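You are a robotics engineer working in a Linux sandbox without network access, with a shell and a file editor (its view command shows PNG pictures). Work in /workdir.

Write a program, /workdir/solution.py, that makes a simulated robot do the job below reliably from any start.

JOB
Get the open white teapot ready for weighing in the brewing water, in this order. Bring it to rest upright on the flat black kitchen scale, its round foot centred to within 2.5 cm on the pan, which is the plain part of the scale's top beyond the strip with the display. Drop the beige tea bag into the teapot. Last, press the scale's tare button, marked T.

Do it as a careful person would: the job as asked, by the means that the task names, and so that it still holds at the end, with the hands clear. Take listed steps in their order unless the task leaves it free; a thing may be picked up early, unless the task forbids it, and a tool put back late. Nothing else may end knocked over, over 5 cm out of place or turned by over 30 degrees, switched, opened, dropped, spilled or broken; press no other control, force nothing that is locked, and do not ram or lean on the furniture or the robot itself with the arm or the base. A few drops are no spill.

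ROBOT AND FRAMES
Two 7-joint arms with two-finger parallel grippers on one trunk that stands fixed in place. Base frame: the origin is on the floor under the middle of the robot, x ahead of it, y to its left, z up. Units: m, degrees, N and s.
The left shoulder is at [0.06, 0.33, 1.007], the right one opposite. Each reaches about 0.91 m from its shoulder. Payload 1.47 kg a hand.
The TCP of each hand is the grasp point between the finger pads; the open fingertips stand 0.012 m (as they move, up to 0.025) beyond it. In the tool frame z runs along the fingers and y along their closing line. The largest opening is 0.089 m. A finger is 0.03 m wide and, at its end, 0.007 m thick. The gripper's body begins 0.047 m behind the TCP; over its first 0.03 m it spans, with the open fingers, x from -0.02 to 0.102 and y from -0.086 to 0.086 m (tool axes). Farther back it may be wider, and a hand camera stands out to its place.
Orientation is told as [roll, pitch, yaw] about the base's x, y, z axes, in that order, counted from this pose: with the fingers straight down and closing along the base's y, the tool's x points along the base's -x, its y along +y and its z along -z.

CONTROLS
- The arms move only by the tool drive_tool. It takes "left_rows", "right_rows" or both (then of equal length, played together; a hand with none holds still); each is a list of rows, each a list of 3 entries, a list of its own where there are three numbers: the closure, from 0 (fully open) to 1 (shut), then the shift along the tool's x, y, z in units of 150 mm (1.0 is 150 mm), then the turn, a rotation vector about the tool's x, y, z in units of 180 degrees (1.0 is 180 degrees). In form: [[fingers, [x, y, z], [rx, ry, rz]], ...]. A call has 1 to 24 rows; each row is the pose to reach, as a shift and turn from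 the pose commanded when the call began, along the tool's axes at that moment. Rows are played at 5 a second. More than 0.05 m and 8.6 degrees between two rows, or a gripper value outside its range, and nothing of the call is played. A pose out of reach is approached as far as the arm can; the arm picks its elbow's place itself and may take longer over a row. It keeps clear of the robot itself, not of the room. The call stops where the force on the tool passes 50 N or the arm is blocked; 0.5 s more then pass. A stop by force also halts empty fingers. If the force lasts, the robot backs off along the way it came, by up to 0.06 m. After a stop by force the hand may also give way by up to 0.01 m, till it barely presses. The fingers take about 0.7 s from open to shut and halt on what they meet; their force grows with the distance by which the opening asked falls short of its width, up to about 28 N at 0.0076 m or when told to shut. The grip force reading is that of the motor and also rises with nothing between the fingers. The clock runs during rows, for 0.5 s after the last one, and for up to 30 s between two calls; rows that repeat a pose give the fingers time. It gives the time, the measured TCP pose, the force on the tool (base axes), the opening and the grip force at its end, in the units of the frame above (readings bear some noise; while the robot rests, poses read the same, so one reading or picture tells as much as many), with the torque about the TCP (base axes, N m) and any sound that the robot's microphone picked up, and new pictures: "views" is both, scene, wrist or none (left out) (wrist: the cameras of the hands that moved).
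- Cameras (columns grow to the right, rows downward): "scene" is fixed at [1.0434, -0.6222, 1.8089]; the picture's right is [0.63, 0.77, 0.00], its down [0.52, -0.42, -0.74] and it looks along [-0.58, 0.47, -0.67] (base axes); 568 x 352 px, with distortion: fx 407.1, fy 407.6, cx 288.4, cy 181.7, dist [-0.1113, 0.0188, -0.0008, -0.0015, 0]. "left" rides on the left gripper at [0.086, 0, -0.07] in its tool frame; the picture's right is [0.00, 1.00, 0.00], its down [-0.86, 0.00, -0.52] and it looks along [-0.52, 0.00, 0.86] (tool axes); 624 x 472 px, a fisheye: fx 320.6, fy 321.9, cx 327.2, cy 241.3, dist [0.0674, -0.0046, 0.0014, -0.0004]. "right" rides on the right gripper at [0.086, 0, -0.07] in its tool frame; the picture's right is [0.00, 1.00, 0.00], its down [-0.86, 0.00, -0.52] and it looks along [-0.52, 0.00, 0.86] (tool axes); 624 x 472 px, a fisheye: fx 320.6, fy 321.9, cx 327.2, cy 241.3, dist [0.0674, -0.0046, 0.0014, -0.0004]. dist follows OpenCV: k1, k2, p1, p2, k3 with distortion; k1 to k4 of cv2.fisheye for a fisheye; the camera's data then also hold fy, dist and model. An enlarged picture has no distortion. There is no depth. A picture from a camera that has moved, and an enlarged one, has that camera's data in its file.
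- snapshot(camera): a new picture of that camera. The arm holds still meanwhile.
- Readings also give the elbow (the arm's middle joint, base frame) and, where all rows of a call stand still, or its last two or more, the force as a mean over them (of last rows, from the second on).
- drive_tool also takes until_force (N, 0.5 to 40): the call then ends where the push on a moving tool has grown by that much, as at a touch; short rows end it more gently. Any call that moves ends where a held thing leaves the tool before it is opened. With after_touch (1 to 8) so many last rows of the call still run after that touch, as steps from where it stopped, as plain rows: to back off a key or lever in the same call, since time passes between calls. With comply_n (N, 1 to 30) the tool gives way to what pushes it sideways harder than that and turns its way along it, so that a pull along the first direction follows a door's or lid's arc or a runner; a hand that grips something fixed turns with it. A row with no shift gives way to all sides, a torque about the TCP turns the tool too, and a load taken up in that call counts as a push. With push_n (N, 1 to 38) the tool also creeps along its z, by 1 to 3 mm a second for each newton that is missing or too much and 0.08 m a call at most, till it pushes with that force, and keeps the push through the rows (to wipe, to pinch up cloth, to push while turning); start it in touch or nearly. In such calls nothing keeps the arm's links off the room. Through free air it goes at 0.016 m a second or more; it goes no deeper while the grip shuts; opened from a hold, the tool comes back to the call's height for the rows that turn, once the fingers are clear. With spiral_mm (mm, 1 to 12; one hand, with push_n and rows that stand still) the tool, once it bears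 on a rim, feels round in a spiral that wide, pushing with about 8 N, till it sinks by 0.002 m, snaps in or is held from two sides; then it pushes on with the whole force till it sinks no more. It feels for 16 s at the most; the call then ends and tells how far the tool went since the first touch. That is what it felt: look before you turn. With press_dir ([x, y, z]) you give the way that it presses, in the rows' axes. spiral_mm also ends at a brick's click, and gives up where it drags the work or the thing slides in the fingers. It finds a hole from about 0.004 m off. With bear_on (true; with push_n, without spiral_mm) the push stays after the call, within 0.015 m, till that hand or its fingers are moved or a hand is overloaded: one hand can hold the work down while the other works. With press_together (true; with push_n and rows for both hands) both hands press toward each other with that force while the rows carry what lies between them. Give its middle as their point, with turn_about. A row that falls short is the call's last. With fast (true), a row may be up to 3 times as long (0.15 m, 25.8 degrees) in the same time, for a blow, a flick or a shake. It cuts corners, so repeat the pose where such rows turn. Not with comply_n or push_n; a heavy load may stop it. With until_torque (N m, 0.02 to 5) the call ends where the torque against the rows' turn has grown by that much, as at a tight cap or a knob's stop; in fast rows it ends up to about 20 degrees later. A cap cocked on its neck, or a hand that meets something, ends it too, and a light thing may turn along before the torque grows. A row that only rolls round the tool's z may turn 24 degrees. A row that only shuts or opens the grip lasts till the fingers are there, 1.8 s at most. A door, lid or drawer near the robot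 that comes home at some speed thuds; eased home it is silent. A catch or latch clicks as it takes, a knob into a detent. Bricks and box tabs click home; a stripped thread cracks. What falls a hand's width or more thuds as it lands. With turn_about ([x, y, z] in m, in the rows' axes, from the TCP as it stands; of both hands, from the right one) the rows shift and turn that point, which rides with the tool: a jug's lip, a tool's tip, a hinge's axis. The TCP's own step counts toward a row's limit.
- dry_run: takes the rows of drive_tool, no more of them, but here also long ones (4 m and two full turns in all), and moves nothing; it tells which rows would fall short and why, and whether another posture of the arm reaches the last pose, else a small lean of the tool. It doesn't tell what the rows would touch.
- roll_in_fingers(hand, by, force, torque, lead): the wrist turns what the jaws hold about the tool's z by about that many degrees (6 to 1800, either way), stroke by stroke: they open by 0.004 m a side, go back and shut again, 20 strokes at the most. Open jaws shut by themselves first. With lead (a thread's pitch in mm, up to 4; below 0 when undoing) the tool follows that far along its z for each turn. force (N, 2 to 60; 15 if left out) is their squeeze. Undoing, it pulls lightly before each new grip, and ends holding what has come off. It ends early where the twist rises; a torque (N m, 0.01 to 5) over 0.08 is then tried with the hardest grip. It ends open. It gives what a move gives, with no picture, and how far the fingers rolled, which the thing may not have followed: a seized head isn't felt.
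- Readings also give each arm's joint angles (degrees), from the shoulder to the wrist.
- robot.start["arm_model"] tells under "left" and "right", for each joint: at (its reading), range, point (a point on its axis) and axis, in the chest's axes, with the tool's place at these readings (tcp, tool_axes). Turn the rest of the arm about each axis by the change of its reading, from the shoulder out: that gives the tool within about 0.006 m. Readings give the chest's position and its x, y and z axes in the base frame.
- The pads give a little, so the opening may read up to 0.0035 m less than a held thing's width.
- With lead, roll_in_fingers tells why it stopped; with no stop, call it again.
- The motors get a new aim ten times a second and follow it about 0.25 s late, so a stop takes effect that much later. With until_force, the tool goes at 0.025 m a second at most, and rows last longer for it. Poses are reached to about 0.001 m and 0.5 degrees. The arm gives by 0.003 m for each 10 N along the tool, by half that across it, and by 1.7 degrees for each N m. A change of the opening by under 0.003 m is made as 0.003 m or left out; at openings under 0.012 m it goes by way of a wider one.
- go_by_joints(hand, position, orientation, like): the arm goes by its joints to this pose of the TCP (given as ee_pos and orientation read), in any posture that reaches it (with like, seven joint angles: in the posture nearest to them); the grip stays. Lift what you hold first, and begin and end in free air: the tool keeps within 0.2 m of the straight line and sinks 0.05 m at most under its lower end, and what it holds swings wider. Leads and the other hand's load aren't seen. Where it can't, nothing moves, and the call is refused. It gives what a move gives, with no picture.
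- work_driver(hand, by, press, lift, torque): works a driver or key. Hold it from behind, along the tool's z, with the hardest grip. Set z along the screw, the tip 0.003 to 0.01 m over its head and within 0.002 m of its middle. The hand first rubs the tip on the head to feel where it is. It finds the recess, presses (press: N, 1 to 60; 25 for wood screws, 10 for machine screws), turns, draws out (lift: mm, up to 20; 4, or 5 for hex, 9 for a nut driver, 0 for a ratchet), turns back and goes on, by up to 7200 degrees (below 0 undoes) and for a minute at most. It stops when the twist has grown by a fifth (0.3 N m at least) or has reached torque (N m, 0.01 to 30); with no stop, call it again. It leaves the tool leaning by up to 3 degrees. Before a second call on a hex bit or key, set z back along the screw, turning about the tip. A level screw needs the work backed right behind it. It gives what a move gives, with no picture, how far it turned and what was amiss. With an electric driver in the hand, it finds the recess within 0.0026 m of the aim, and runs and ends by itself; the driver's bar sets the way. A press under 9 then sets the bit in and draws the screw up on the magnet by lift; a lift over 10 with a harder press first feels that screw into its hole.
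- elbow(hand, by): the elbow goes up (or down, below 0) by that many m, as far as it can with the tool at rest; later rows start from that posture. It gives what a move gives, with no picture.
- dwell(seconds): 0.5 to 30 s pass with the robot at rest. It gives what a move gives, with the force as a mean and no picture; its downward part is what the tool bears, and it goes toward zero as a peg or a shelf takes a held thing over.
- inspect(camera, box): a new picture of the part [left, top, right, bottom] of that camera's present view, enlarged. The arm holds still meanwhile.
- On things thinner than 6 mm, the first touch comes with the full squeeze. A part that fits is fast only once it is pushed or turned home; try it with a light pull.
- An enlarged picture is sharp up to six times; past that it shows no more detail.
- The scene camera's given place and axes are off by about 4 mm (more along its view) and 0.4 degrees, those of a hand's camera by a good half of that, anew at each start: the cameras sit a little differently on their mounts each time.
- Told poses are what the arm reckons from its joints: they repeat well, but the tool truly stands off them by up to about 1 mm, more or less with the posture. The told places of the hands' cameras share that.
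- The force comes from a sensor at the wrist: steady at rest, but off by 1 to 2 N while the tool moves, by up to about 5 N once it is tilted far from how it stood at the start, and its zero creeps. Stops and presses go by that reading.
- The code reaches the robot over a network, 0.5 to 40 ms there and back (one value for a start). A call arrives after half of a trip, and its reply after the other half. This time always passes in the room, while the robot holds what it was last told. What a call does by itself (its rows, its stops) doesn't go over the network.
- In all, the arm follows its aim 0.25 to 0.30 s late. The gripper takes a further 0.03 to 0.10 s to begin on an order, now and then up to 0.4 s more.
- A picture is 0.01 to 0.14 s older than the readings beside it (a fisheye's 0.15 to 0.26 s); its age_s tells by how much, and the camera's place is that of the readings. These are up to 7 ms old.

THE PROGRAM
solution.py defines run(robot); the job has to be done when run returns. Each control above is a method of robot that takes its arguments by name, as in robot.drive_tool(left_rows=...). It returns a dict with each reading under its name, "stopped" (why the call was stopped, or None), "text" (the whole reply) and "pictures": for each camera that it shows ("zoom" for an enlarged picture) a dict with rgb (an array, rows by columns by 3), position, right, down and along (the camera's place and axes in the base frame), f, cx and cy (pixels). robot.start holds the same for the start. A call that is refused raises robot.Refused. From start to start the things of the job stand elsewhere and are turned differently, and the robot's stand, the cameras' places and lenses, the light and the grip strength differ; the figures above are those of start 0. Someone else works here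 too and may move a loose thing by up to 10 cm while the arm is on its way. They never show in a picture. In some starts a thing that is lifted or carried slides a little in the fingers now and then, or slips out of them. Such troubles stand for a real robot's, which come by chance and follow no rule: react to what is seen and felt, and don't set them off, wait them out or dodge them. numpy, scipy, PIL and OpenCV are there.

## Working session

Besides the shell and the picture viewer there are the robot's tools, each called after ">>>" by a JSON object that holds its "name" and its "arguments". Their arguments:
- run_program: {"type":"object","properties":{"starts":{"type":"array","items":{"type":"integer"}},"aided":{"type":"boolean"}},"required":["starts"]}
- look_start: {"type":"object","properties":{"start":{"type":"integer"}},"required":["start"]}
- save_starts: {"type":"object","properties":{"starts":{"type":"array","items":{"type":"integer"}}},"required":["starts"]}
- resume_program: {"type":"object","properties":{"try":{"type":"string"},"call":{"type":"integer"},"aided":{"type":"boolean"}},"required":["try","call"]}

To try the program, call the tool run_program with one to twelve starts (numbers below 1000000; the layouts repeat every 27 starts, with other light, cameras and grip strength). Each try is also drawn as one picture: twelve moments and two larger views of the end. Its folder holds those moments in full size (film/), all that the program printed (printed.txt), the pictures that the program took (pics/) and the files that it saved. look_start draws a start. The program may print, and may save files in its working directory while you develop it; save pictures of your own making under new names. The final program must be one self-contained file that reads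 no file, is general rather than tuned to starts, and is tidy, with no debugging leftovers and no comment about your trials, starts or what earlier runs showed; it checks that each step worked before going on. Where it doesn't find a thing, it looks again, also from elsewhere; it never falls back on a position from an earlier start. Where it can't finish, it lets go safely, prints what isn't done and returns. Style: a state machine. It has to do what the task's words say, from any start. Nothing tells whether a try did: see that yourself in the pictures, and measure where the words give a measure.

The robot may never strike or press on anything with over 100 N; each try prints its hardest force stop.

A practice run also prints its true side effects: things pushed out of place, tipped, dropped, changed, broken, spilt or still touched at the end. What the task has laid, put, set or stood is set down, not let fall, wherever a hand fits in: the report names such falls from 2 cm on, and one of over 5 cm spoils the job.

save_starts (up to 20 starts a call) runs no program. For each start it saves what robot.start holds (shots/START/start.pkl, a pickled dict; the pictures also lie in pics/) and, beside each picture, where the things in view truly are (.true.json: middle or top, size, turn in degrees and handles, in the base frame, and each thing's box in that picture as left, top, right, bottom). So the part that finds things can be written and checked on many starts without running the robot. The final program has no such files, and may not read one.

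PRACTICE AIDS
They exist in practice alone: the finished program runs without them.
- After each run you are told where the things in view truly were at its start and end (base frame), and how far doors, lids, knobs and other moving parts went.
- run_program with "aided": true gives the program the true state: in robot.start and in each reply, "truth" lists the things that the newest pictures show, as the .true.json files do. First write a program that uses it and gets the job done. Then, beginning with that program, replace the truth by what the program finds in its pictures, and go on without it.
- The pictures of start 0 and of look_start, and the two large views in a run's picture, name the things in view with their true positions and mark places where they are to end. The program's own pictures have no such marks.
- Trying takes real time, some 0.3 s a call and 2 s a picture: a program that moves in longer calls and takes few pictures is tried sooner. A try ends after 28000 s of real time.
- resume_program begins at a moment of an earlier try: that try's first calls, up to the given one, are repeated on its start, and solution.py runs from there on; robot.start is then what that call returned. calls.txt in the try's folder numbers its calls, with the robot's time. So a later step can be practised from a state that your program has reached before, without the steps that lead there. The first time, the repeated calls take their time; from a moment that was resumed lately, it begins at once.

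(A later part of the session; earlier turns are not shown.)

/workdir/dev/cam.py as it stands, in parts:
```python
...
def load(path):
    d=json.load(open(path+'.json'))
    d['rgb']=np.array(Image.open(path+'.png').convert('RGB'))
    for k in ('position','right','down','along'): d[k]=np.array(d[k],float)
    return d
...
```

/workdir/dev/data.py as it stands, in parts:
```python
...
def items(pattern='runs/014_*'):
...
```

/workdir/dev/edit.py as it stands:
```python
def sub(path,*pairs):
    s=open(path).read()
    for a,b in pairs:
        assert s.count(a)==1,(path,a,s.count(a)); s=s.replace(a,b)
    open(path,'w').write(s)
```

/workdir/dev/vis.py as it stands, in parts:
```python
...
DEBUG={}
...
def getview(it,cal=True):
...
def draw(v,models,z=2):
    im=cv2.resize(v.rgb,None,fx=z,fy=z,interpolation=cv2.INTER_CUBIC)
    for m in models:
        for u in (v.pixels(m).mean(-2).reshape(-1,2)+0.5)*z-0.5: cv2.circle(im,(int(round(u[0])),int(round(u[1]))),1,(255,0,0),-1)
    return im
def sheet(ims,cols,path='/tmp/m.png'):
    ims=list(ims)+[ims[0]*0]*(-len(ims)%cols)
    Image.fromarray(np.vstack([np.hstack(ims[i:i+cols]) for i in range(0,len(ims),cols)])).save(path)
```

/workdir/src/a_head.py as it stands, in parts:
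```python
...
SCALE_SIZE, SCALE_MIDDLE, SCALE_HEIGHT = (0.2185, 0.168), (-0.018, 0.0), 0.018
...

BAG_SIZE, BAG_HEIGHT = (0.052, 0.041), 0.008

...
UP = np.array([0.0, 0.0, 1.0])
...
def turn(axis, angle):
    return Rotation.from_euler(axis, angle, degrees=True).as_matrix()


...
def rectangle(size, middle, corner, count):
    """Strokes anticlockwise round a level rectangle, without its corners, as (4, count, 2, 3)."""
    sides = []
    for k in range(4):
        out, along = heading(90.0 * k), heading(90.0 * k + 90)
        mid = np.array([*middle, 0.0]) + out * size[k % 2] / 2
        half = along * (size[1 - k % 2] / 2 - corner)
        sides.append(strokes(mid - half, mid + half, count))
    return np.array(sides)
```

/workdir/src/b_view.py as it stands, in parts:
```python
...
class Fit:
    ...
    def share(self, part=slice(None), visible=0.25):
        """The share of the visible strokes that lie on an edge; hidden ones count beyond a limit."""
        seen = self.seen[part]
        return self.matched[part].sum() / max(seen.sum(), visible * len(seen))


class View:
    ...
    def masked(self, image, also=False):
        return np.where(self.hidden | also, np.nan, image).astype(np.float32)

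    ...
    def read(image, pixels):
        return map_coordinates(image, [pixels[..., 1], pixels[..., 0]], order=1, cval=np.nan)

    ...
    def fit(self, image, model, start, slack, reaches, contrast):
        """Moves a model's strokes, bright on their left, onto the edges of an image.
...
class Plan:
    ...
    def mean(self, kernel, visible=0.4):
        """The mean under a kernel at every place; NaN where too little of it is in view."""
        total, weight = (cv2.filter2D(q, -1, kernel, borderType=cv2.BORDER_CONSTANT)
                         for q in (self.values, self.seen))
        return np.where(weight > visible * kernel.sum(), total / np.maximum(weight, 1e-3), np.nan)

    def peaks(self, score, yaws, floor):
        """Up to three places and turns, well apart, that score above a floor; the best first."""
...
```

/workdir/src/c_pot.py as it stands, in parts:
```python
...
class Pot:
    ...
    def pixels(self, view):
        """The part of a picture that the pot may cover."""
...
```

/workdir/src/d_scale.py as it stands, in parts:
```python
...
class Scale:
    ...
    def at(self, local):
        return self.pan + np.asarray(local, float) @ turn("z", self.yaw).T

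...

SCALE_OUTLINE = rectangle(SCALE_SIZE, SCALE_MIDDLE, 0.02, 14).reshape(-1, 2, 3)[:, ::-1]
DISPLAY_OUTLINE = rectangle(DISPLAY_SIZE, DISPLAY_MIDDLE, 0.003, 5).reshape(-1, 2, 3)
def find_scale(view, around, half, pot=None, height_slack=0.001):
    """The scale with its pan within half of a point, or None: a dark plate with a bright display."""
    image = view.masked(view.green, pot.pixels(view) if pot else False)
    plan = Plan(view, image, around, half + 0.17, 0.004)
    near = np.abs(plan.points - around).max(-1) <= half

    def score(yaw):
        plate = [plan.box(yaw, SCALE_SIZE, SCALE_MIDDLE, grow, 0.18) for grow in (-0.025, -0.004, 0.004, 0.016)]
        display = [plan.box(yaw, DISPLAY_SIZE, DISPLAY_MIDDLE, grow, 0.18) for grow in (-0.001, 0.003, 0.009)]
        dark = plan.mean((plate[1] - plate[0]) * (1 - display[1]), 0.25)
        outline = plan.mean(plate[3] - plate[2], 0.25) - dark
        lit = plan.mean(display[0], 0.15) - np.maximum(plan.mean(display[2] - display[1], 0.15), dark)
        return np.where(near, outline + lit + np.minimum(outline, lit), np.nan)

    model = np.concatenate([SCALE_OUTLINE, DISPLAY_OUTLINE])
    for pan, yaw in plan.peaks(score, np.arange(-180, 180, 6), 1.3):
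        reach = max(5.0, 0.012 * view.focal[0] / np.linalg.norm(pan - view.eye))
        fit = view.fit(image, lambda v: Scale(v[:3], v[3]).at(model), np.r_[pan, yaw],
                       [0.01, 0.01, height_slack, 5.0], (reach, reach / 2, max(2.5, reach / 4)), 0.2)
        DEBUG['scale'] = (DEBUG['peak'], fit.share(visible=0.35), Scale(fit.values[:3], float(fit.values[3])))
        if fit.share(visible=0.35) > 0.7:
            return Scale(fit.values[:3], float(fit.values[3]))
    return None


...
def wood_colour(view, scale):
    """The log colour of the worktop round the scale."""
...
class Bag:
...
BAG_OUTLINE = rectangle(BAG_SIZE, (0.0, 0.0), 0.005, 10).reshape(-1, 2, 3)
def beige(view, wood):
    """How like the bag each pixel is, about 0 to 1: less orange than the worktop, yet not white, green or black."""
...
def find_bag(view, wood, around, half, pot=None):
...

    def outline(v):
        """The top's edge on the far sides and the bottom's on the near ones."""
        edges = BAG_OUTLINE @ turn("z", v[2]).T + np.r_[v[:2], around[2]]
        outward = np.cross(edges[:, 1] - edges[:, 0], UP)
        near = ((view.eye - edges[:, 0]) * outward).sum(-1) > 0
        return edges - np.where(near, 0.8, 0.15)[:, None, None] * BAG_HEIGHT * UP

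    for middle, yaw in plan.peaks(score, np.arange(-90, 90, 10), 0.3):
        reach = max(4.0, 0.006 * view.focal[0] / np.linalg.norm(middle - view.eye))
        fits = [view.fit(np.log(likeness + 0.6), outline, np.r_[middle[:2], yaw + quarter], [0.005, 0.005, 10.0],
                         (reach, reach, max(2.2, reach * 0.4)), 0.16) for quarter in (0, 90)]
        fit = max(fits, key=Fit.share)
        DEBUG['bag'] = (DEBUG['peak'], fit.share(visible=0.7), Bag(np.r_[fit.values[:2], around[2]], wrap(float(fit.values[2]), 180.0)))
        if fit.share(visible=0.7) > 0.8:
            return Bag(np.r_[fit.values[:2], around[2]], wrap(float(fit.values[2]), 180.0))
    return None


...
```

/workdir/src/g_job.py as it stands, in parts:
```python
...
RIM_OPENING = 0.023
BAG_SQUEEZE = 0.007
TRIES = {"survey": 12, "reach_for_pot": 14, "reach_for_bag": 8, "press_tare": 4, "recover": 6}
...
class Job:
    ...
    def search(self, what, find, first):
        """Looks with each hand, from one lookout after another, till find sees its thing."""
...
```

View /tmp/m.png

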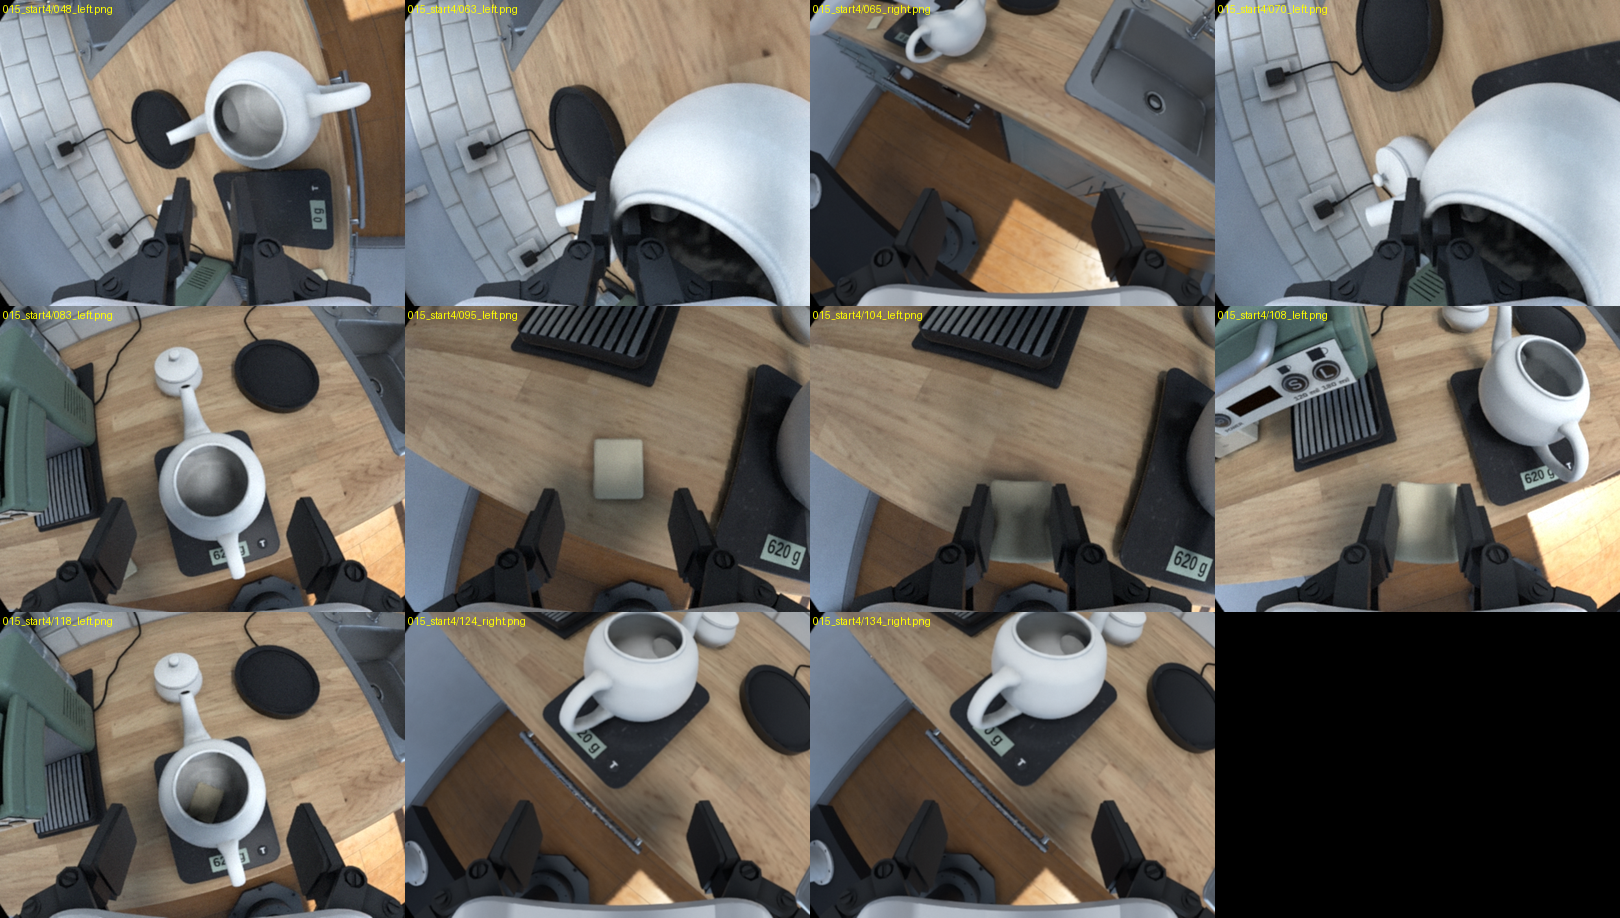

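```bash
cd /workdir && cat > /tmp/v1.py <<'EOF'
exec(open('/workdir/dev/vis.py').read())
for r in ('016_start16','016_start17'):
    print([(i['n'],i['cam'][0],i['call']) for i in items('runs/'+r)][:22])
EOF
python /tmp/v1.py; head -40 runs/016_start16/calls.txt
```

```text
[(8, 'l', 3), (12, 'r', 4), (17, 'l', 12), (21, 'l', 15), (30, 'l', 22), (33, 'l', 25), (38, 'r', 26), (41, 'l', 32), (54, 'l', 42), (59, 'l', 46), (63, 'l', 49), (72, 'l', 56), (76, 'r', 57), (80, 'l', 58), (92, 'l', 73), (97, 'l', 77), (100, 'l', 80), (109, 'l', 87), (113, 'r', 88), (117, 'l', 89), (128, 'l', 104), (133, 'l', 108)]
[(8, 'l', 3), (12, 'r', 4), (17, 'l', 12), (21, 'l', 15), (27, 'r', 20), (31, 'r', 23), (40, 'r', 30), (44, 'r', 34), (59, 'l', 45), (62, 'l', 48), (71, 'l', 55), (74, 'l', 58), (79, 'r', 59), (82, 'l', 62), (94, 'l', 74), (97, 'l', 77), (102, 'l', 81), (105, 'l', 84), (109, 'l', 87), (112, 'l', 90), (116, 'l', 93), (119, 'l', 96)]
1 4.0 s go_by_joints
2 7.2 s go_by_joints
3 8.0 s drive_tool
4 8.8 s drive_tool
5 9.5 s drive_tool
6 10.6 s dwell
7 10.6 s snapshot
8 14.1 s drive_tool
9 15.2 s dwell
10 15.2 s snapshot
11 17.3 s drive_tool
12 20.9 s drive_tool
13 22.0 s dwell
14 22.0 s snapshot
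15 25.4 s drive_tool
16 26.5 s dwell
17 26.6 s snapshot
18 29.6 s drive_tool
19 32.3 s drive_tool
20 33.5 s drive_tool
21 35.2 s drive_tool
22 36.5 s drive_tool
23 37.7 s dwell
24 37.7 s snapshot
25 39.1 s drive_tool
26 40.2 s dwell
27 40.2 s snapshot
28 41.5 s drive_tool
29 44.0 s drive_tool
30 45.1 s dwell
31 45.2 s snapshot
32 47.3 s drive_tool
33 48.4 s dwell
34 48.5 s snapshot
35 49.3 s drive_tool
36 51.7 s drive_tool
37 53.0 s drive_tool
38 54.6 s drive_tool
39 56.7 s drive_tool
40 57.5 s drive_tool
```

```bash
cd /workdir && python - <<'EOF'
s=open('dev/data.py').read()
s=s.replace("""        at=2
""","""        at=2
        fs=[f for f in sorted(glob.glob(r+'/pics/*_left.json')+glob.glob(r+'/pics/*_right.json')) if '/000_' not in f]
        sn=[n for n in sorted(S) if S[n][2]=='snapshot']
        if len(sn)==len(fs):
            for f,n in zip(fs,sn):
                yield dict(path=f[:-5],run=os.path.basename(r),n=int(os.path.basename(f)[:3]),call=n,cam=f.split('_')[-1][:-5],T=S[n][1],o=S[n][0])
            continue
""")
open('dev/data.py','w').write(s)
EOF
cat > /tmp/v1.py <<'EOF'
exec(open('/workdir/dev/vis.py').read())
its=list(items('runs/016_start16'))
it=[i for i in its if i['call'] in (30,31)][0]; print(it['path'],it['call'])
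v=getview(it)
pot=Pot(np.array([0.7282,0.18,0.944]),UP,0.0)
s=find_scale(v,np.array([0.7273,0.1806,0.9289]),0.12,pot); print(s,DEBUG.get('scale'))
model=np.concatenate([SCALE_OUTLINE,DISPLAY_OUTLINE])
a=draw(v,[s.at(model)] if s else [])
its=list(items('runs/016_start17'))
it=[i for i in its if i['call'] in (85,86)][0]; print(it['path'],it['call'])
v=getview(it)
e=BAG_OUTLINE@turn('z',20.2).T+np.array([0.6493,0.3211,0.9178])
c=draw(v,[e,e-0.008*UP])
sheet([a[:500,:900],c[200:700,200:1100]],2)
EOF
python /tmp/v1.py
```

```text
/workdir/runs/016_start16/pics/038_right 31
Scale(pan=array([0.72587368, 0.15667342, 0.92896099]), yaw=-3.1841820749046703) (np.float32(2.188405), np.float64(0.8032786885245902), Scale(pan=array([0.72587368, 0.15667342, 0.92896099]), yaw=-3.1841820749046703))
/workdir/runs/016_start17/pics/105_left 86
```

View /tmp/m.png

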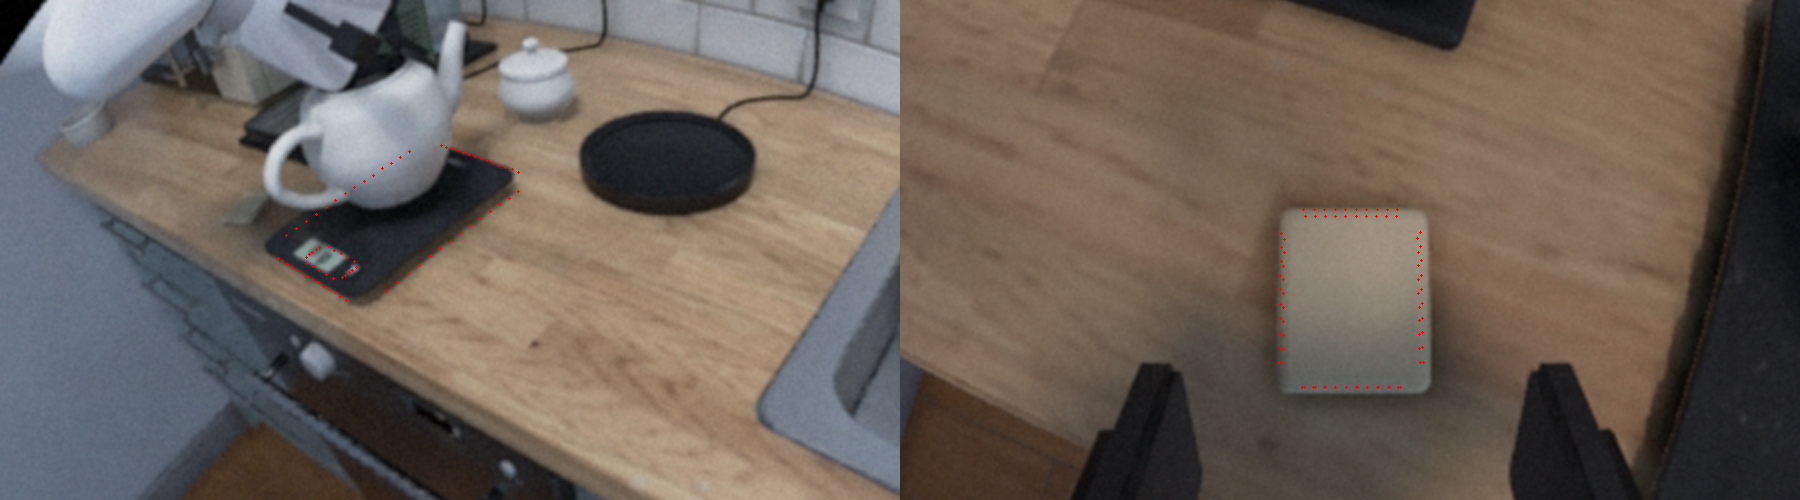

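```bash
cd /workdir && python - <<'EOF'
import json,glob
for s in range(40):
    T={}
    for f in glob.glob(f'shots/{s}/**/*.true.json',recursive=True)+glob.glob(f'shots/{s}/*.true.json'):
        d=json.load(open(f))
        for t in (d if isinstance(d,list) else d.get('things',[])):
            T.setdefault(t['name']+('T' if 'top' in t else ''),t)
    if s==0: print(T.keys())
    print(s,[(k,T[k].get('size'),T[k].get('centre',[0,0,0])[2]) for k in T if 'bag' in k or k in('teapot','kitchen scale','scale')])
EOF
```

```text
dict_keys(['teapot', 'kitchen scale panT', 'tea bag', 'kitchen scale tare button'])
0 [('teapot', [0.253, 0.14, 0.119], 0.969), ('tea bag', None, 0.915)]
1 [('teapot', [0.253, 0.14, 0.119], 0.969), ('tea bag', None, 0.915)]
2 [('teapot', [0.253, 0.14, 0.119], 0.969), ('tea bag', None, 0.915)]
3 [('teapot', [0.253, 0.14, 0.119], 0.969), ('tea bag', None, 0.915)]
4 [('teapot', [0.253, 0.14, 0.119], 0.969), ('tea bag', None, 0.915)]
5 [('teapot', [0.253, 0.14, 0.119], 0.969), ('tea bag', None, 0.915)]
6 [('teapot', [0.253, 0.14, 0.119], 0.969), ('tea bag', None, 0.915)]
7 [('teapot', [0.253, 0.14, 0.119], 0.969), ('tea bag', None, 0.915)]
8 [('teapot', [0.253, 0.14, 0.119], 0.969), ('tea bag', None, 0.915)]
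9 [('teapot', [0.253, 0.14, 0.119], 0.969), ('tea bag', None, 0.915)]
10 [('teapot', [0.253, 0.14, 0.119], 0.969), ('tea bag', None, 0.915)]
11 [('teapot', [0.253, 0.14, 0.119], 0.969), ('tea bag', None, 0.915)]
12 [('teapot', [0.253, 0.14, 0.119], 0.969), ('tea bag', None, 0.915)]
13 [('teapot', [0.253, 0.14, 0.119], 0.969), ('tea bag', None, 0.915)]
14 [('teapot', [0.253, 0.14, 0.119], 0.969), ('tea bag', None, 0.915)]
15 [('teapot', [0.253, 0.14, 0.119], 0.969), ('tea bag', None, 0.915)]
16 [('teapot', [0.253, 0.14, 0.119], 0.969), ('tea bag', None, 0.915)]
17 [('teapot', [0.253, 0.14, 0.119], 0.969), ('tea bag', None, 0.915)]
18 [('teapot', [0.253, 0.14, 0.119], 0.969), ('tea bag', None, 0.915)]
19 [('teapot', [0.253, 0.14, 0.119], 0.969), ('tea bag', None, 0.915)]
20 [('teapot', [0.253, 0.14, 0.119], 0.969), ('tea bag', None, 0.915)]
21 [('teapot', [0.253, 0.14, 0.119], 0.969), ('tea bag', None, 0.915)]
22 [('teapot', [0.253, 0.14, 0.119], 0.969), ('tea bag', None, 0.915)]
23 [('teapot', [0.253, 0.14, 0.119], 0.969), ('tea bag', None, 0.915)]
24 [('teapot', [0.253, 0.14, 0.119], 0.969), ('tea bag', None, 0.915)]
25 [('teapot', [0.253, 0.14, 0.119], 0.969), ('tea bag', None, 0.915)]
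26 [('teapot', [0.253, 0.14, 0.119], 0.969), ('tea bag', None, 0.915)]
27 [('teapot', [0.253, 0.14, 0.119], 0.969), ('tea bag', None, 0.915)]
28 [('teapot', [0.253, 0.14, 0.119], 0.969), ('tea bag', None, 0.915)]
29 [('teapot', [0.253, 0.14, 0.119], 0.969), ('tea bag', None, 0.915)]
30 [('teapot', [0.253, 0.14, 0.119], 0.969), ('tea bag', None, 0.915)]
31 [('teapot', [0.253, 0.14, 0.119], 0.969), ('tea bag', None, 0.915)]
32 [('teapot', [0.253, 0.14, 0.119], 0.969), ('tea bag', None, 0.915)]
33 [('teapot', [0.253, 0.14, 0.119], 0.969), ('tea bag', None, 0.915), ('kitchen scale', [0.17, 0.22, 0.018], 0.919)]
34 [('teapot', [0.253, 0.14, 0.119], 0.969), ('tea bag', None, 0.915)]
35 [('teapot', [0.253, 0.14, 0.119], 0.969), ('tea bag', None, 0.915)]
36 [('teapot', [0.253, 0.14, 0.119], 0.969), ('tea bag', None, 0.915), ('kitchen scale', [0.17, 0.22, 0.018], 0.919)]
37 [('teapot', [0.253, 0.14, 0.119], 0.969), ('tea bag', None, 0.915)]
38 [('teapot', [0.253, 0.14, 0.119], 0.969), ('tea bag', None, 0.915)]
39 [('teapot', [0.253, 0.14, 0.119], 0.969), ('tea bag', None, 0.915)]
```

```bash
cd /workdir && cat > /tmp/v2.py <<'EOF'
exec(open('/workdir/dev/vis.py').read())
import re
ims=[]
for r in sorted(glob.glob('/workdir/runs/01[456]_*')):
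    run=os.path.basename(r)
    if not os.path.exists(r+'/full.txt'): continue
    txt=open(r+'/full.txt').read()
    its=list(items('runs/'+run))
    m=re.search(r'find_bag bag \[([^\]]*)\] yaw (\S+)',txt)
    ms=re.search(r'find_scale scale \[([^\]]*)\] yaw (\S+)',txt)
    if not m: continue
    b=np.array(m.group(1).split(),float); yaw=float(m.group(2)); pan=np.array(ms.group(1).split(),float)
    calls=sorted({int(x) for x in re.findall(r'\[(\d+) [\d.]+\]\s+find_bag',txt)})
    I=[i for i in its if i['call'] in calls]
    if len(I)<3: print(run,'few',len(I)); continue
    wood=wood_colour(getview(I[0]),Scale(pan,-2))
    for it in I[:3]:
        v=getview(it)
        lk=v.masked(beige(v,wood))
        def ol(x): return rectangle(x[3:5],(0,0),0.006,10).reshape(-1,2,3)@turn('z',x[2]).T+np.r_[x[:2],0.917]
        f=v.fit(np.log(lk+0.6),ol,np.r_[b[:2],yaw,0.054,0.043],[0.005,0.005,10,0.01,0.01],(8,8,4,3),0.16)
        print(run,it['call'],'d %.3f'%np.linalg.norm(v.eye-b),np.round(f.values,4),round(f.share(),2))
EOF
python /tmp/v2.py; grep -n "find_bag" runs/016_start12/full.txt | head -20
```

```text
015_start0 46 d 0.440 [ 0.697   0.3197 19.7895  0.0555  0.0432] 1.0
015_start0 50 d 0.369 [ 0.6974  0.3201 19.874   0.0548  0.0435] 1.0
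015_start0 53 d 0.186 [ 0.6984  0.3199 19.7264  0.0543  0.0438] 1.0
015_start4 71 d 0.417 [ 0.6493  0.3199 19.6436  0.0555  0.0437] 1.0
015_start4 75 d 0.365 [ 0.6499  0.3203 19.9364  0.0549  0.0441] 1.0
015_start4 78 d 0.182 [ 0.6495  0.3194 20.3402  0.0542  0.0436] 1.0
016_start12 77 d 0.434 [ 0.6496  0.3686 19.4894  0.0563  0.0438] 0.98
016_start12 81 d 0.365 [ 0.6499  0.369  19.6031  0.0547  0.0436] 1.0
016_start12 84 d 0.184 [ 0.6506  0.3697 19.7444  0.0504  0.0437] 1.0
016_start14 46 d 0.436 [ 0.6476  0.3696 19.2467  0.0544  0.0435] 1.0
016_start14 50 d 0.369 [ 0.6476  0.3699 20.2667  0.0547  0.0436] 1.0
016_start14 53 d 0.188 [ 0.6487  0.3693 20.0171  0.0538  0.0437] 1.0
016_start15 108 d 0.433 [ 0.6498  0.3709 19.8695  0.0552  0.0441] 1.0
016_start15 112 d 0.366 [ 0.6493  0.3708 19.9722  0.0548  0.0429] 1.0
016_start15 115 d 0.185 [ 0.6493  0.3706 20.5952  0.054   0.0431] 0.98
016_start16 263 d 0.434 [ 0.6499  0.3699 19.9445  0.0556  0.0436] 1.0
016_start16 267 d 0.365 [ 0.6497  0.3705 19.7873  0.0548  0.0436] 1.0
016_start16 270 d 0.185 [ 0.6492  0.3697 19.7492  0.0542  0.0438] 1.0
016_start17 79 d 0.423 [ 0.6486  0.321  19.8851  0.055   0.0438] 1.0
016_start17 83 d 0.368 [ 0.6486  0.3211 19.8682  0.0548  0.0434] 1.0
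016_start17 86 d 0.185 [ 0.6487  0.3198 20.4854  0.0544  0.0435] 1.0
016_start18 46 d 0.436 [ 0.6473  0.3715 20.1303  0.0543  0.0431] 1.0
016_start18 50 d 0.368 [ 0.6469  0.3714 20.0252  0.0549  0.0429] 1.0
016_start18 53 d 0.185 [ 0.6479  0.3699 20.1199  0.055   0.0428] 0.98
016_start19 77 d 0.409 [ 0.5985  0.3203 20.3768  0.0552  0.044 ] 1.0
016_start19 81 d 0.366 [ 0.5983  0.3202 19.8807  0.0553  0.0439] 1.0
016_start19 84 d 0.185 [ 0.599   0.3195 19.9406  0.0541  0.0438] 1.0
016_start20 46 d 0.422 [ 0.5983  0.3707 20.0425  0.0551  0.0437] 1.0
016_start20 50 d 0.368 [ 0.5989  0.3711 19.8895  0.0549  0.0435] 1.0
016_start20 53 d 0.186 [ 0.599   0.3708 20.788   0.0542  0.0438] 1.0
39:[77 111.5]     find_bag bag [0.6508 0.3694 0.9183] yaw 19.0 [0.92 0.98]
41:[81 115.9]     find_bag bag [0.6508 0.3692 0.9183] yaw 20.0 [0.92 1.  ]
42:[84 119.8]     find_bag None [0.71 0.62]
43:[84 119.8]     find_bag bag [0.6466 0.368  0.9363] yaw 19.2 [0.65 0.92]
44:[87 123.1]     find_bag bag [0.6506 0.3691 0.9183] yaw 19.9 [0.92 0.98]
45:[90 126.2]     find_bag None [0.73 0.8 ]
46:[90 126.2]     find_bag bag [0.6458 0.3679 0.9363] yaw 19.8 [0.64 0.9 ]
47:[93 129.4]     find_bag bag [0.6501 0.369  0.9183] yaw 19.5 [0.89 1.  ]
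48:[96 132.4]     find_bag None [0.71 0.65]
49:[96 132.4]     find_bag bag [0.6468 0.3672 0.9363] yaw 22.7 [0.61 0.85]
51:[100 137.7]     find_bag bag [0.6506 0.3694 0.9183] yaw 20.3 [0.94 1.  ]
53:[104 142.2]     find_bag bag [0.6501 0.369  0.9183] yaw 19.7 [0.86 0.98]
54:[107 146.1]     find_bag None [0.72 0.65]
55:[107 146.1]     find_bag bag [0.6461 0.3678 0.9363] yaw 19.7 [0.64 1.  ]
56:[110 149.5]     find_bag bag [0.6499 0.3688 0.9183] yaw 19.8 [0.84 1.  ]
57:[113 152.7]     find_bag None [0.72 0.55]
58:[113 152.7]     find_bag bag [0.6464 0.3678 0.9363] yaw 19.6 [0.62 0.98]
59:[116 156.8]     find_bag bag [0.6497 0.3688 0.9183] yaw 20.2 [0.89 1.  ]
60:[119 160.6]     find_bag None [0.68 0.5 ]
61:[119 160.6]     find_bag None [0.65 0.75]
```

```bash
cd /workdir && cat dev/edit.py && python - <<'EOF'
import sys; sys.path.insert(0,'dev')
from edit import sub
sub('src/a_head.py',
("BAG_SIZE, BAG_HEIGHT = (0.052, 0.041), 0.008","BAG_SIZE, BAG_HEIGHT = (0.0542, 0.0435), 0.008"),
("""    return np.array(sides)
""","""    return np.array(sides)


def silhouette(top, eye, depth):
    \"\"\"The outline of a low box from the strokes round its top: sides that face the eye reach down.\"\"\"
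    outward = np.cross(top[:, 1] - top[:, 0], UP)
    facing = ((eye - top[:, 0]) * outward).sum(-1) > 0
    return top - (facing * depth)[:, None, None] * UP
"""))
sub('src/g_job.py',("BAG_SQUEEZE = 0.007","BAG_SQUEEZE = 0.0095"))
sub('src/d_scale.py',
("SCALE_OUTLINE = rectangle(SCALE_SIZE, SCALE_MIDDLE, 0.02, 14).reshape(-1, 2, 3)[:, ::-1]","SCALE_OUTLINE = rectangle(SCALE_SIZE, SCALE_MIDDLE, 0.02, 14).reshape(-1, 2, 3)"),
("""    def outline(v):
        \"\"\"The top's edge on the far sides and the bottom's on the near ones.\"\"\"
        edges = BAG_OUTLINE @ turn("z", v[2]).T + np.r_[v[:2], around[2]]
        outward = np.cross(edges[:, 1] - edges[:, 0], UP)
        near = ((view.eye - edges[:, 0]) * outward).sum(-1) > 0
        return edges - np.where(near, 0.8, 0.15)[:, None, None] * BAG_HEIGHT * UP
""","""    def outline(v):
        top = (BAG_OUTLINE * [v[3], v[4], 1.0]) @ turn("z", v[2]).T + np.r_[v[:2], around[2]]
        return silhouette(top, view.eye, BAG_HEIGHT / 2)
"""),
("""np.r_[middle[:2], yaw + quarter], [0.005, 0.005, 10.0],
                         (reach, reach, max(2.2, reach * 0.4)), 0.16) for quarter in (0, 90)]
        fit = max(fits, key=Fit.share)""","""np.r_[middle[:2], yaw + quarter, 1.0, 1.0],
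                         [0.005, 0.005, 10.0, 0.015, 0.015], (reach, reach, max(2.2, reach * 0.4)), 0.16)
                for quarter in (0, 90)]
        fit = max(fits, key=lambda f: f.share() - np.abs(f.values[3:] - 1).sum())"""),
("""        if fit.share(visible=0.7) > 0.8:""","""        if fit.share(visible=0.7) > 0.75 and np.abs(fit.values[3:] - 1).max() < 0.15:"""),
)
EOF
cat > dev/evalset.py <<'EOF'
exec(open('/workdir/dev/vis.py').read())
import re
def trace_items(pattern):
    """pictures with the pot as last traced, and the true pan"""
    for r in sorted(glob.glob('/workdir/'+pattern)):
        run=os.path.basename(r)
        if not os.path.exists(r+'/full.txt'): continue
        txt=open(r+'/full.txt').read()
        ms=re.search(r'find_scale scale \[([^\]]*)\] yaw (\S+)',txt)
        if not ms: continue
        pan=np.array(ms.group(1).split(),float)
        pan=np.array([min((0.678,0.728,0.778),key=lambda x:abs(x-pan[0])),min((0.13,0.18),key=lambda x:abs(x-pan[1])),0.928])
        pots=[(int(a),Pot(np.array(b.split(),float),UP,float(c))) for a,b,c in re.findall(r'\[(\d+) [\d.]+\]\s+(?:find_pot|held_pot) pot \[([^\]]*)\] tilt \S+ yaw (\S+)',txt)]
        states=[(int(a),b) for a,b in re.findall(r'\[(\d+) [\d.]+\] STATE (\w+)',txt)]
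        for it in items('runs/'+run):
            c=it['call']
            it['what']=set(re.findall(r'\[%d [\d.]+\]\s+(\w+)'%c,txt))
            it['state']=[b for a,b in states if a<c][-1]
            ps=[p for a,p in pots if a<=c]
            if it['state']=='carry_pot' and 'find_scale' in it['what']: ps=[Pot(pan+0.016*UP,UP,ps[-1].yaw)]
            it['pot']=ps[-1]; it['pan']=pan
            yield it
EOF
cat > /tmp/v3.py <<'EOF'
exec(open('/workdir/dev/evalset.py').read())
seen=Counter(); rows=[]
for it in trace_items('runs/01[56]_*'):
    if 'find_scale' not in it['what']: continue
    k=(it['run'],it['state'],it['cam']); seen[k]+=1
    if seen[k]>2: continue
    v=getview(it); image=v.masked(v.green,it['pot'].pixels(v))
    def model(x):
        s=Scale(np.r_[x[:2],0.928],x[2])
        top=s.at(rectangle(x[4:6],(-0.018,0),0.02,14).reshape(-1,2,3))
        return np.concatenate([silhouette(top,v.eye,x[3])[:,::-1],s.at(DISPLAY_OUTLINE)])
    f=v.fit(image,model,np.r_[it['pan'][:2],-2,0.016,0.22,0.17],[0.01,0.01,5,0.02,0.003,0.003],(6,4,2.5),0.2)
    if f.seen.mean()>0.5: print(it['run'],it['state'],it['cam'],np.round(f.values-np.r_[it['pan'][:2],0,0,0,0],4),round(f.share(),2),round(f.seen.mean(),2))
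EOF
python /tmp/v3.py | awk '{print}' | head -70
```

```text
def sub(path,*pairs):
    s=open(path).read()
    for a,b in pairs:
        assert s.count(a)==1,(path,a,s.count(a)); s=s.replace(a,b)
    open(path,'w').write(s)
015_start0 survey left [-2.5000e-03  1.4000e-03 -1.7895e+00  6.9000e-03  2.1620e-01  1.6850e-01] 1.0 1.0
015_start0 carry_pot right [-2.3000e-03 -1.7000e-03 -2.0247e+00  2.5400e-02  1.9490e-01  1.7030e-01] 0.74 0.66Traceback (most recent call last):
  File "/tmp/v3.py", line 3, in <module>
    for it in trace_items('runs/01[56]_*'):
              ~~~~~~~~~~~^^^^^^^^^^^^^^^^^
  File "<string>", line 21, in trace_items
IndexError: list index out of range
```

```bash
cd /workdir && sed -i "s/            it\['pot'\]=ps\[-1\]; it\['pan'\]=pan/            it['pot']=ps[-1]; it['pan']=pan/; s/it\['state'\]=\[b for a,b in states if a<c\]\[-1\]/it['state']=([b for a,b in states if a<c] or ['?'])[-1]/" dev/evalset.py && sed -i "s/            ps=\[p for a,p in pots if a<=c\]/            ps=[p for a,p in pots if a<=c]\n            if not ps: continue/" dev/evalset.py && sed -i '1a np.set_printoptions(suppress=True,linewidth=150)' dev/evalset.py && sed -i 's/01\[56\]/016/' /tmp/v3.py && python /tmp/v3.py | sort -k2,3 | head -90
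```

```text
016_start12 carry_pot right [ 0.0021 -0.0038 -2.2671  0.0156  0.2102  0.173 ] 1.0 0.76
016_start12 carry_pot right [ 0.0022 -0.0038 -2.3302  0.0158  0.2101  0.1721] 1.0 0.76
016_start14 carry_pot right [-0.0001  0.0005 -2.0535  0.0101  0.2144  0.1887] 0.97 0.76
016_start15 carry_pot right [ 0.0013  0.0021 -2.0574  0.0164  0.2109  0.1733] 1.0 0.76
016_start15 carry_pot right [ 0.0013  0.0021 -2.094   0.0167  0.2107  0.1727] 1.0 0.76
016_start16 carry_pot right [ 0.0024 -0.0012 -2.4722  0.0141  0.2118  0.1768] 0.98 0.76
016_start16 carry_pot right [ 0.0024 -0.0017 -2.4522  0.0152  0.211   0.1738] 1.0 0.76
016_start17 carry_pot right [-0.0023 -0.0017 -2.1733  0.0167  0.2089  0.172 ] 1.0 0.75
016_start18 carry_pot right [-0.0001 -0.0023 -2.1082  0.0148  0.2115  0.1752] 0.98 0.76
016_start19 carry_pot right [ 0.0033 -0.0015 -2.1569  0.0141  0.2141  0.1763] 1.0 0.75
016_start19 carry_pot right [ 0.0033 -0.0018 -2.2528  0.0143  0.2141  0.1757] 1.0 0.75
016_start20 carry_pot right [ 0.0014  0.0025 -1.6699  0.0163  0.2138  0.1726] 1.0 0.75
016_start12 check_pot left [-0.0002 -0.0014 -2.0634  0.016   0.2182  0.1684] 1.0 0.54
016_start15 check_pot left [ 0.0001  0.0007 -2.0524  0.016   0.2177  0.1683] 1.0 0.54
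016_start15 check_pot left [ 0.0003  0.0005 -2.0726  0.016   0.2179  0.1683] 1.0 0.54
016_start16 check_pot left [ 0.     -0.     -1.8774  0.016   0.2177  0.1685] 1.0 0.55
016_start16 check_pot left [-0.0003  0.0001 -1.9352  0.016   0.2176  0.1688] 1.0 0.54
016_start19 check_pot left [-0.0009 -0.     -2.041   0.016   0.2178  0.1686] 1.0 0.54
016_start12 press_tare right [-0.0008 -0.0017 -2.3386  0.0045  0.2182  0.1702] 1.0 0.54
016_start12 press_tare right [-0.0008 -0.002  -2.3143  0.0043  0.2179  0.1703] 1.0 0.53
016_start14 press_tare right [-0.0012  0.0012 -1.9133  0.0077  0.2178  0.1706] 1.0 0.51
016_start15 press_tare right [-0.0009  0.0005 -1.9733  0.0095  0.2172  0.1698] 1.0 0.55
016_start15 press_tare right [-0.0011  0.0004 -2.0388  0.0099  0.217   0.1696] 1.0 0.55
016_start16 press_tare right [-0.0005  0.0007 -1.9953  0.009   0.2173  0.1702] 1.0 0.53
016_start16 press_tare right [-0.0009  0.0005 -1.99    0.0086  0.2174  0.1702] 1.0 0.53
016_start18 press_tare right [-0.0001  0.0002 -1.9767  0.0079  0.2181  0.1704] 1.0 0.55
016_start18 press_tare right [-0.0007  0.0002 -1.9534  0.0089  0.2178  0.1704] 1.0 0.54
016_start19 press_tare right [ 0.0001  0.0003 -2.0209  0.0073  0.2177  0.1705] 1.0 0.54
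016_start19 press_tare right [-0.0001 -0.     -2.0608  0.0076  0.2177  0.1705] 1.0 0.54
016_start12 survey left [-0.0001 -0.001  -2.072   0.0004  0.22    0.169 ] 1.0 1.0
016_start14 survey left [-0.0025  0.0007 -1.83    0.0044  0.2172  0.1684] 1.0 1.0
016_start15 survey left [-0.0006  0.0016 -1.9846  0.0025  0.2181  0.1683] 1.0 1.0
016_start16 survey left [-0.0002  0.0005 -1.9379  0.001   0.2189  0.1688] 1.0 1.0
016_start17 survey left [-0.001   0.0021 -1.7212  0.0046  0.2173  0.1685] 1.0 1.0
016_start18 survey left [-0.0023  0.0023 -1.8141  0.0074  0.2161  0.1678] 1.0 1.0
016_start19 survey left [-0.0017  0.0013 -1.7487  0.0073  0.2164  0.1683] 1.0 1.0
016_start20 survey left [-0.001   0.0018 -1.5505 -0.0019  0.2187  0.1689] 1.0 1.0
```

```bash
cd /workdir && python - <<'EOF'
import sys; sys.path.insert(0,'dev')
from edit import sub
sub('src/d_scale.py',
("""    model = np.concatenate([SCALE_OUTLINE, DISPLAY_OUTLINE])
    for pan, yaw in plan.peaks(score, np.arange(-180, 180, 6), 1.3):
        reach = max(5.0, 0.012 * view.focal[0] / np.linalg.norm(pan - view.eye))
        fit = view.fit(image, lambda v: Scale(v[:3], v[3]).at(model), np.r_[pan, yaw],
                       [0.01, 0.01, height_slack, 5.0], (reach, reach / 2, max(2.5, reach / 4)), 0.2)
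""","""    def edges(v):
        scale = Scale(v[:3], v[3])
        plate = silhouette(scale.at(SCALE_OUTLINE), view.eye, 0.4 * SCALE_HEIGHT)
        return np.concatenate([plate[:, ::-1], scale.at(DISPLAY_OUTLINE)])

    for pan, yaw in plan.peaks(score, np.arange(-180, 180, 6), 1.3):
        reach = max(4.0, 0.010 * view.focal[0] / np.linalg.norm(pan - view.eye))
        # Seen from aside, the dark wall and its shadow draw the first guess toward the eye.
        wall = SCALE_HEIGHT * (pan - view.eye) * [1, 1, 0] / (view.eye[2] - pan[2])
        fits = [view.fit(image, edges, np.r_[pan + share * wall, yaw], [0.01, 0.01, height_slack, 5.0],
                         (reach, reach / 2, max(2.5, reach / 4)), 0.2) for share in (0.0, 0.5, 1.0)]
        fit = max(fits, key=Fit.share)
"""))
EOF
cat > /tmp/v3.py <<'EOF'
exec(open('/workdir/dev/evalset.py').read())
seen=Counter(); rows=[]
for it in trace_items(sys.argv[1]):
    if 'find_scale' not in it['what']: continue
    k=(it['run'],it['state'],it['cam']); seen[k]+=1
    if seen[k]>3: continue
    v=getview(it); DEBUG.pop('scale',0)
    s=find_scale(v,it['pan']+[0.03,-0.05,0],0.12,it['pot']) if it['state']!='survey' else find_scale(v,np.array([v.eye[0]+0.2,v.eye[1],0.918]),0.35,it['pot'],0.03)
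    print(it['state'],it['run'],it['cam'],it['call'],None if s is None else (np.round((s.pan-it['pan'])*1000,1).tolist(),round(s.yaw,1)),np.round(DEBUG.get('scale',(0,0))[:2],2))
EOF
python /tmp/v3.py 'runs/016_*' | sort -k1,2
```

```text
carry_pot 016_start12 right 31 ([2.9, 1.2, -2.5], -2.0) [2.22 1.  ]
carry_pot 016_start12 right 62 ([3.0, 1.1, -2.4], -2.1) [2.24 1.  ]
carry_pot 016_start14 right 31 ([0.5, 2.6, -0.8], -1.9) [2.16 0.97]
carry_pot 016_start15 right 31 ([-1.0, -8.2, 0.4], -5.2) [2.05 0.92]
carry_pot 016_start15 right 62 ([0.8, 3.6, -0.6], -2.5) [2.08 0.93]
carry_pot 016_start15 right 93 ([-0.9, -7.7, 0.3], -5.4) [2.1  0.95]
carry_pot 016_start16 right 31 ([3.0, 2.9, -1.8], -2.4) [2.22 0.97]
carry_pot 016_start16 right 62 ([3.1, 3.2, -1.6], -2.1) [2.24 0.95]
carry_pot 016_start16 right 93 ([2.9, 2.7, -1.3], -2.0) [2.23 0.97]
carry_pot 016_start17 right 64 ([-0.9, 3.7, -3.0], -1.9) [2.24 1.  ]
carry_pot 016_start18 right 31 ([0.8, 3.0, -2.4], -1.9) [2.23 1.  ]
carry_pot 016_start19 right 31 ([3.1, 0.9, -0.4], -1.8) [2.3 1. ]
carry_pot 016_start19 right 62 ([2.9, 1.0, -0.5], -1.8) [2.32 0.98]
carry_pot 016_start20 right 31 ([0.5, 4.6, -0.1], -1.6) [2.23 1.  ]
check_pot 016_start12 left 179 ([-0.1, -1.4, -0.1], -2.3) [2.13 1.  ]
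check_pot 016_start12 left 44 ([-0.1, -1.2, 0.1], -1.9) [2.61 1.  ]
check_pot 016_start12 left 74 ([-0.3, -1.4, -0.1], -2.3) [2.18 1.  ]
check_pot 016_start14 left 43 ([-1.7, 0.1, -0.1], -1.9) [2.07 1.  ]
check_pot 016_start14 left 73 ([-1.7, -0.2, -0.0], -2.0) [2.06 1.  ]
check_pot 016_start15 left 105 ([0.4, 0.8, -0.4], -2.1) [2.18 1.  ]
check_pot 016_start15 left 44 ([0.3, 0.8, -0.2], -2.0) [2.72 1.  ]
check_pot 016_start15 left 75 ([0.3, 0.9, -0.2], -1.9) [2.64 1.  ]
check_pot 016_start16 left 106 ([0.2, 0.1, 0.0], -1.8) [2.94 1.  ]
check_pot 016_start16 left 44 ([0.1, 0.2, -0.1], -1.8) [2.96 1.  ]
check_pot 016_start16 left 75 ([0.0, 0.4, 0.1], -1.7) [2.89 1.  ]
check_pot 016_start17 left 76 ([-0.2, 0.9, -0.2], -2.0) [2.11 1.  ]
check_pot 016_start18 left 43 ([-1.6, 1.2, -0.3], -1.9) [2.12 1.  ]
check_pot 016_start18 left 73 ([-1.4, 1.4, -0.1], -1.8) [2.21 1.  ]
check_pot 016_start19 left 104 ([-0.9, 0.0, -0.2], -2.1) [2.09 1.  ]
check_pot 016_start19 left 44 ([-0.8, 0.3, -0.1], -1.9) [2.6 1. ]
check_pot 016_start19 left 74 ([-0.9, 0.4, -0.4], -2.1) [2.13 1.  ]
check_pot 016_start20 left 43 ([-0.7, 1.6, 0.3], -1.5) [2.05 1.  ]
check_pot 016_start20 left 73 ([-0.9, 1.3, -0.1], -1.8) [2.12 1.  ]
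press_tare 016_start12 right 184 ([-0.4, -2.8, 0.2], -2.5) [2.45 1.  ]
press_tare 016_start12 right 192 ([-0.5, -2.5, 0.1], -2.5) [2.59 1.  ]
press_tare 016_start14 right 78 ([-1.1, -0.1, 0.2], -2.2) [2.45 1.  ]
press_tare 016_start14 right 86 ([-0.9, -0.4, 0.1], -2.2) [2.59 1.  ]
press_tare 016_start15 right 140 ([-0.6, -0.4, -0.1], -2.2) [2.57 1.  ]
press_tare 016_start15 right 148 ([-0.8, -0.5, -0.1], -2.3) [2.64 1.  ]
press_tare 016_start16 right 301 ([-0.2, -0.4, -0.0], -2.3) [2.66 1.  ]
press_tare 016_start16 right 309 ([-0.6, -0.5, -0.1], -2.3) [2.72 1.  ]
press_tare 016_start18 right 78 ([-0.1, -0.9, 0.1], -2.2) [2.48 1.  ]
press_tare 016_start18 right 86 ([-0.5, -0.9, 0.1], -2.2) [2.59 1.  ]
press_tare 016_start19 right 109 ([0.3, -0.8, 0.2], -2.3) [2.57 1.  ]
press_tare 016_start19 right 117 ([0.2, -1.2, 0.3], -2.3) [2.66 1.  ]
press_tare 016_start20 right 78 ([-0.5, 0.4, 0.4], -2.0) [2.53 1.  ]
press_tare 016_start20 right 86 ([-0.8, 0.2, 0.4], -2.0) [2.64 1.  ]
reach_for_pot 016_start12 left 14 None [1.49 0.34]
reach_for_pot 016_start12 left 17 None [0 0]
reach_for_pot 016_start12 left 48 ([-1.3, -1.6, 0.5], -2.5) [2.26 1.  ]
reach_for_pot 016_start14 left 14 ([0.5, -3.6, -0.1], -5.1) [2.61 0.94]
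reach_for_pot 016_start14 left 17 None [0 0]
reach_for_pot 016_start15 left 14 ([1.9, -8.2, 0.1], -6.6) [2.59 0.75]
reach_for_pot 016_start15 left 17 None [0 0]
reach_for_pot 016_start15 left 48 ([-0.7, -0.2, -0.2], -2.3) [1.91 0.94]
reach_for_pot 016_start16 left 14 ([1.3, -0.5, -0.2], -2.5) [2.68 1.  ]
reach_for_pot 016_start16 left 17 None [1.39 0.23]
reach_for_pot 016_start16 left 48 None [1.35 0.41]
reach_for_pot 016_start17 left 14 ([1.5, 0.2, 0.0], -2.7) [2.4  0.79]
reach_for_pot 016_start17 left 17 None [0 0]
reach_for_pot 016_start17 left 47 ([0.8, 0.1, -0.3], -2.7) [2.54 1.  ]
reach_for_pot 016_start17 right 22 None [1.37 0.3 ]
reach_for_pot 016_start17 right 25 None [0 0]
reach_for_pot 016_start18 left 14 ([1.4, -4.2, -0.1], -6.0) [2.61 0.79]
reach_for_pot 016_start18 left 17 None [0 0]
reach_for_pot 016_start19 left 14 None [1.52 0.19]
reach_for_pot 016_start19 left 17 None [0 0]
reach_for_pot 016_start19 left 48 ([0.8, 0.9, 0.2], -1.9) [2.02 1.  ]
reach_for_pot 016_start20 left 14 None [1.47 0.23]
reach_for_pot 016_start20 left 17 None [0 0]
survey 016_start12 left 7 ([0.2, -0.8, 0.9], -2.0) [2.6 1. ]
survey 016_start14 left 7 ([-1.3, 0.5, -1.8], -1.8) [2.71 1.  ]
survey 016_start15 left 7 ([0.6, 1.5, -1.3], -1.9) [2.66 1.  ]
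survey 016_start16 left 7 ([0.6, 0.4, -0.6], -1.9) [2.69 1.  ]
survey 016_start17 left 7 ([0.1, 1.6, -1.8], -1.7) [2.62 1.  ]
survey 016_start18 left 7 ([-0.9, 1.9, -2.7], -1.8) [2.71 1.  ]
survey 016_start19 left 7 ([-0.9, 0.7, -2.0], -1.7) [2.61 1.  ]
survey 016_start20 left 7 ([-0.6, 1.7, -0.1], -1.6) [2.63 1.  ]
```

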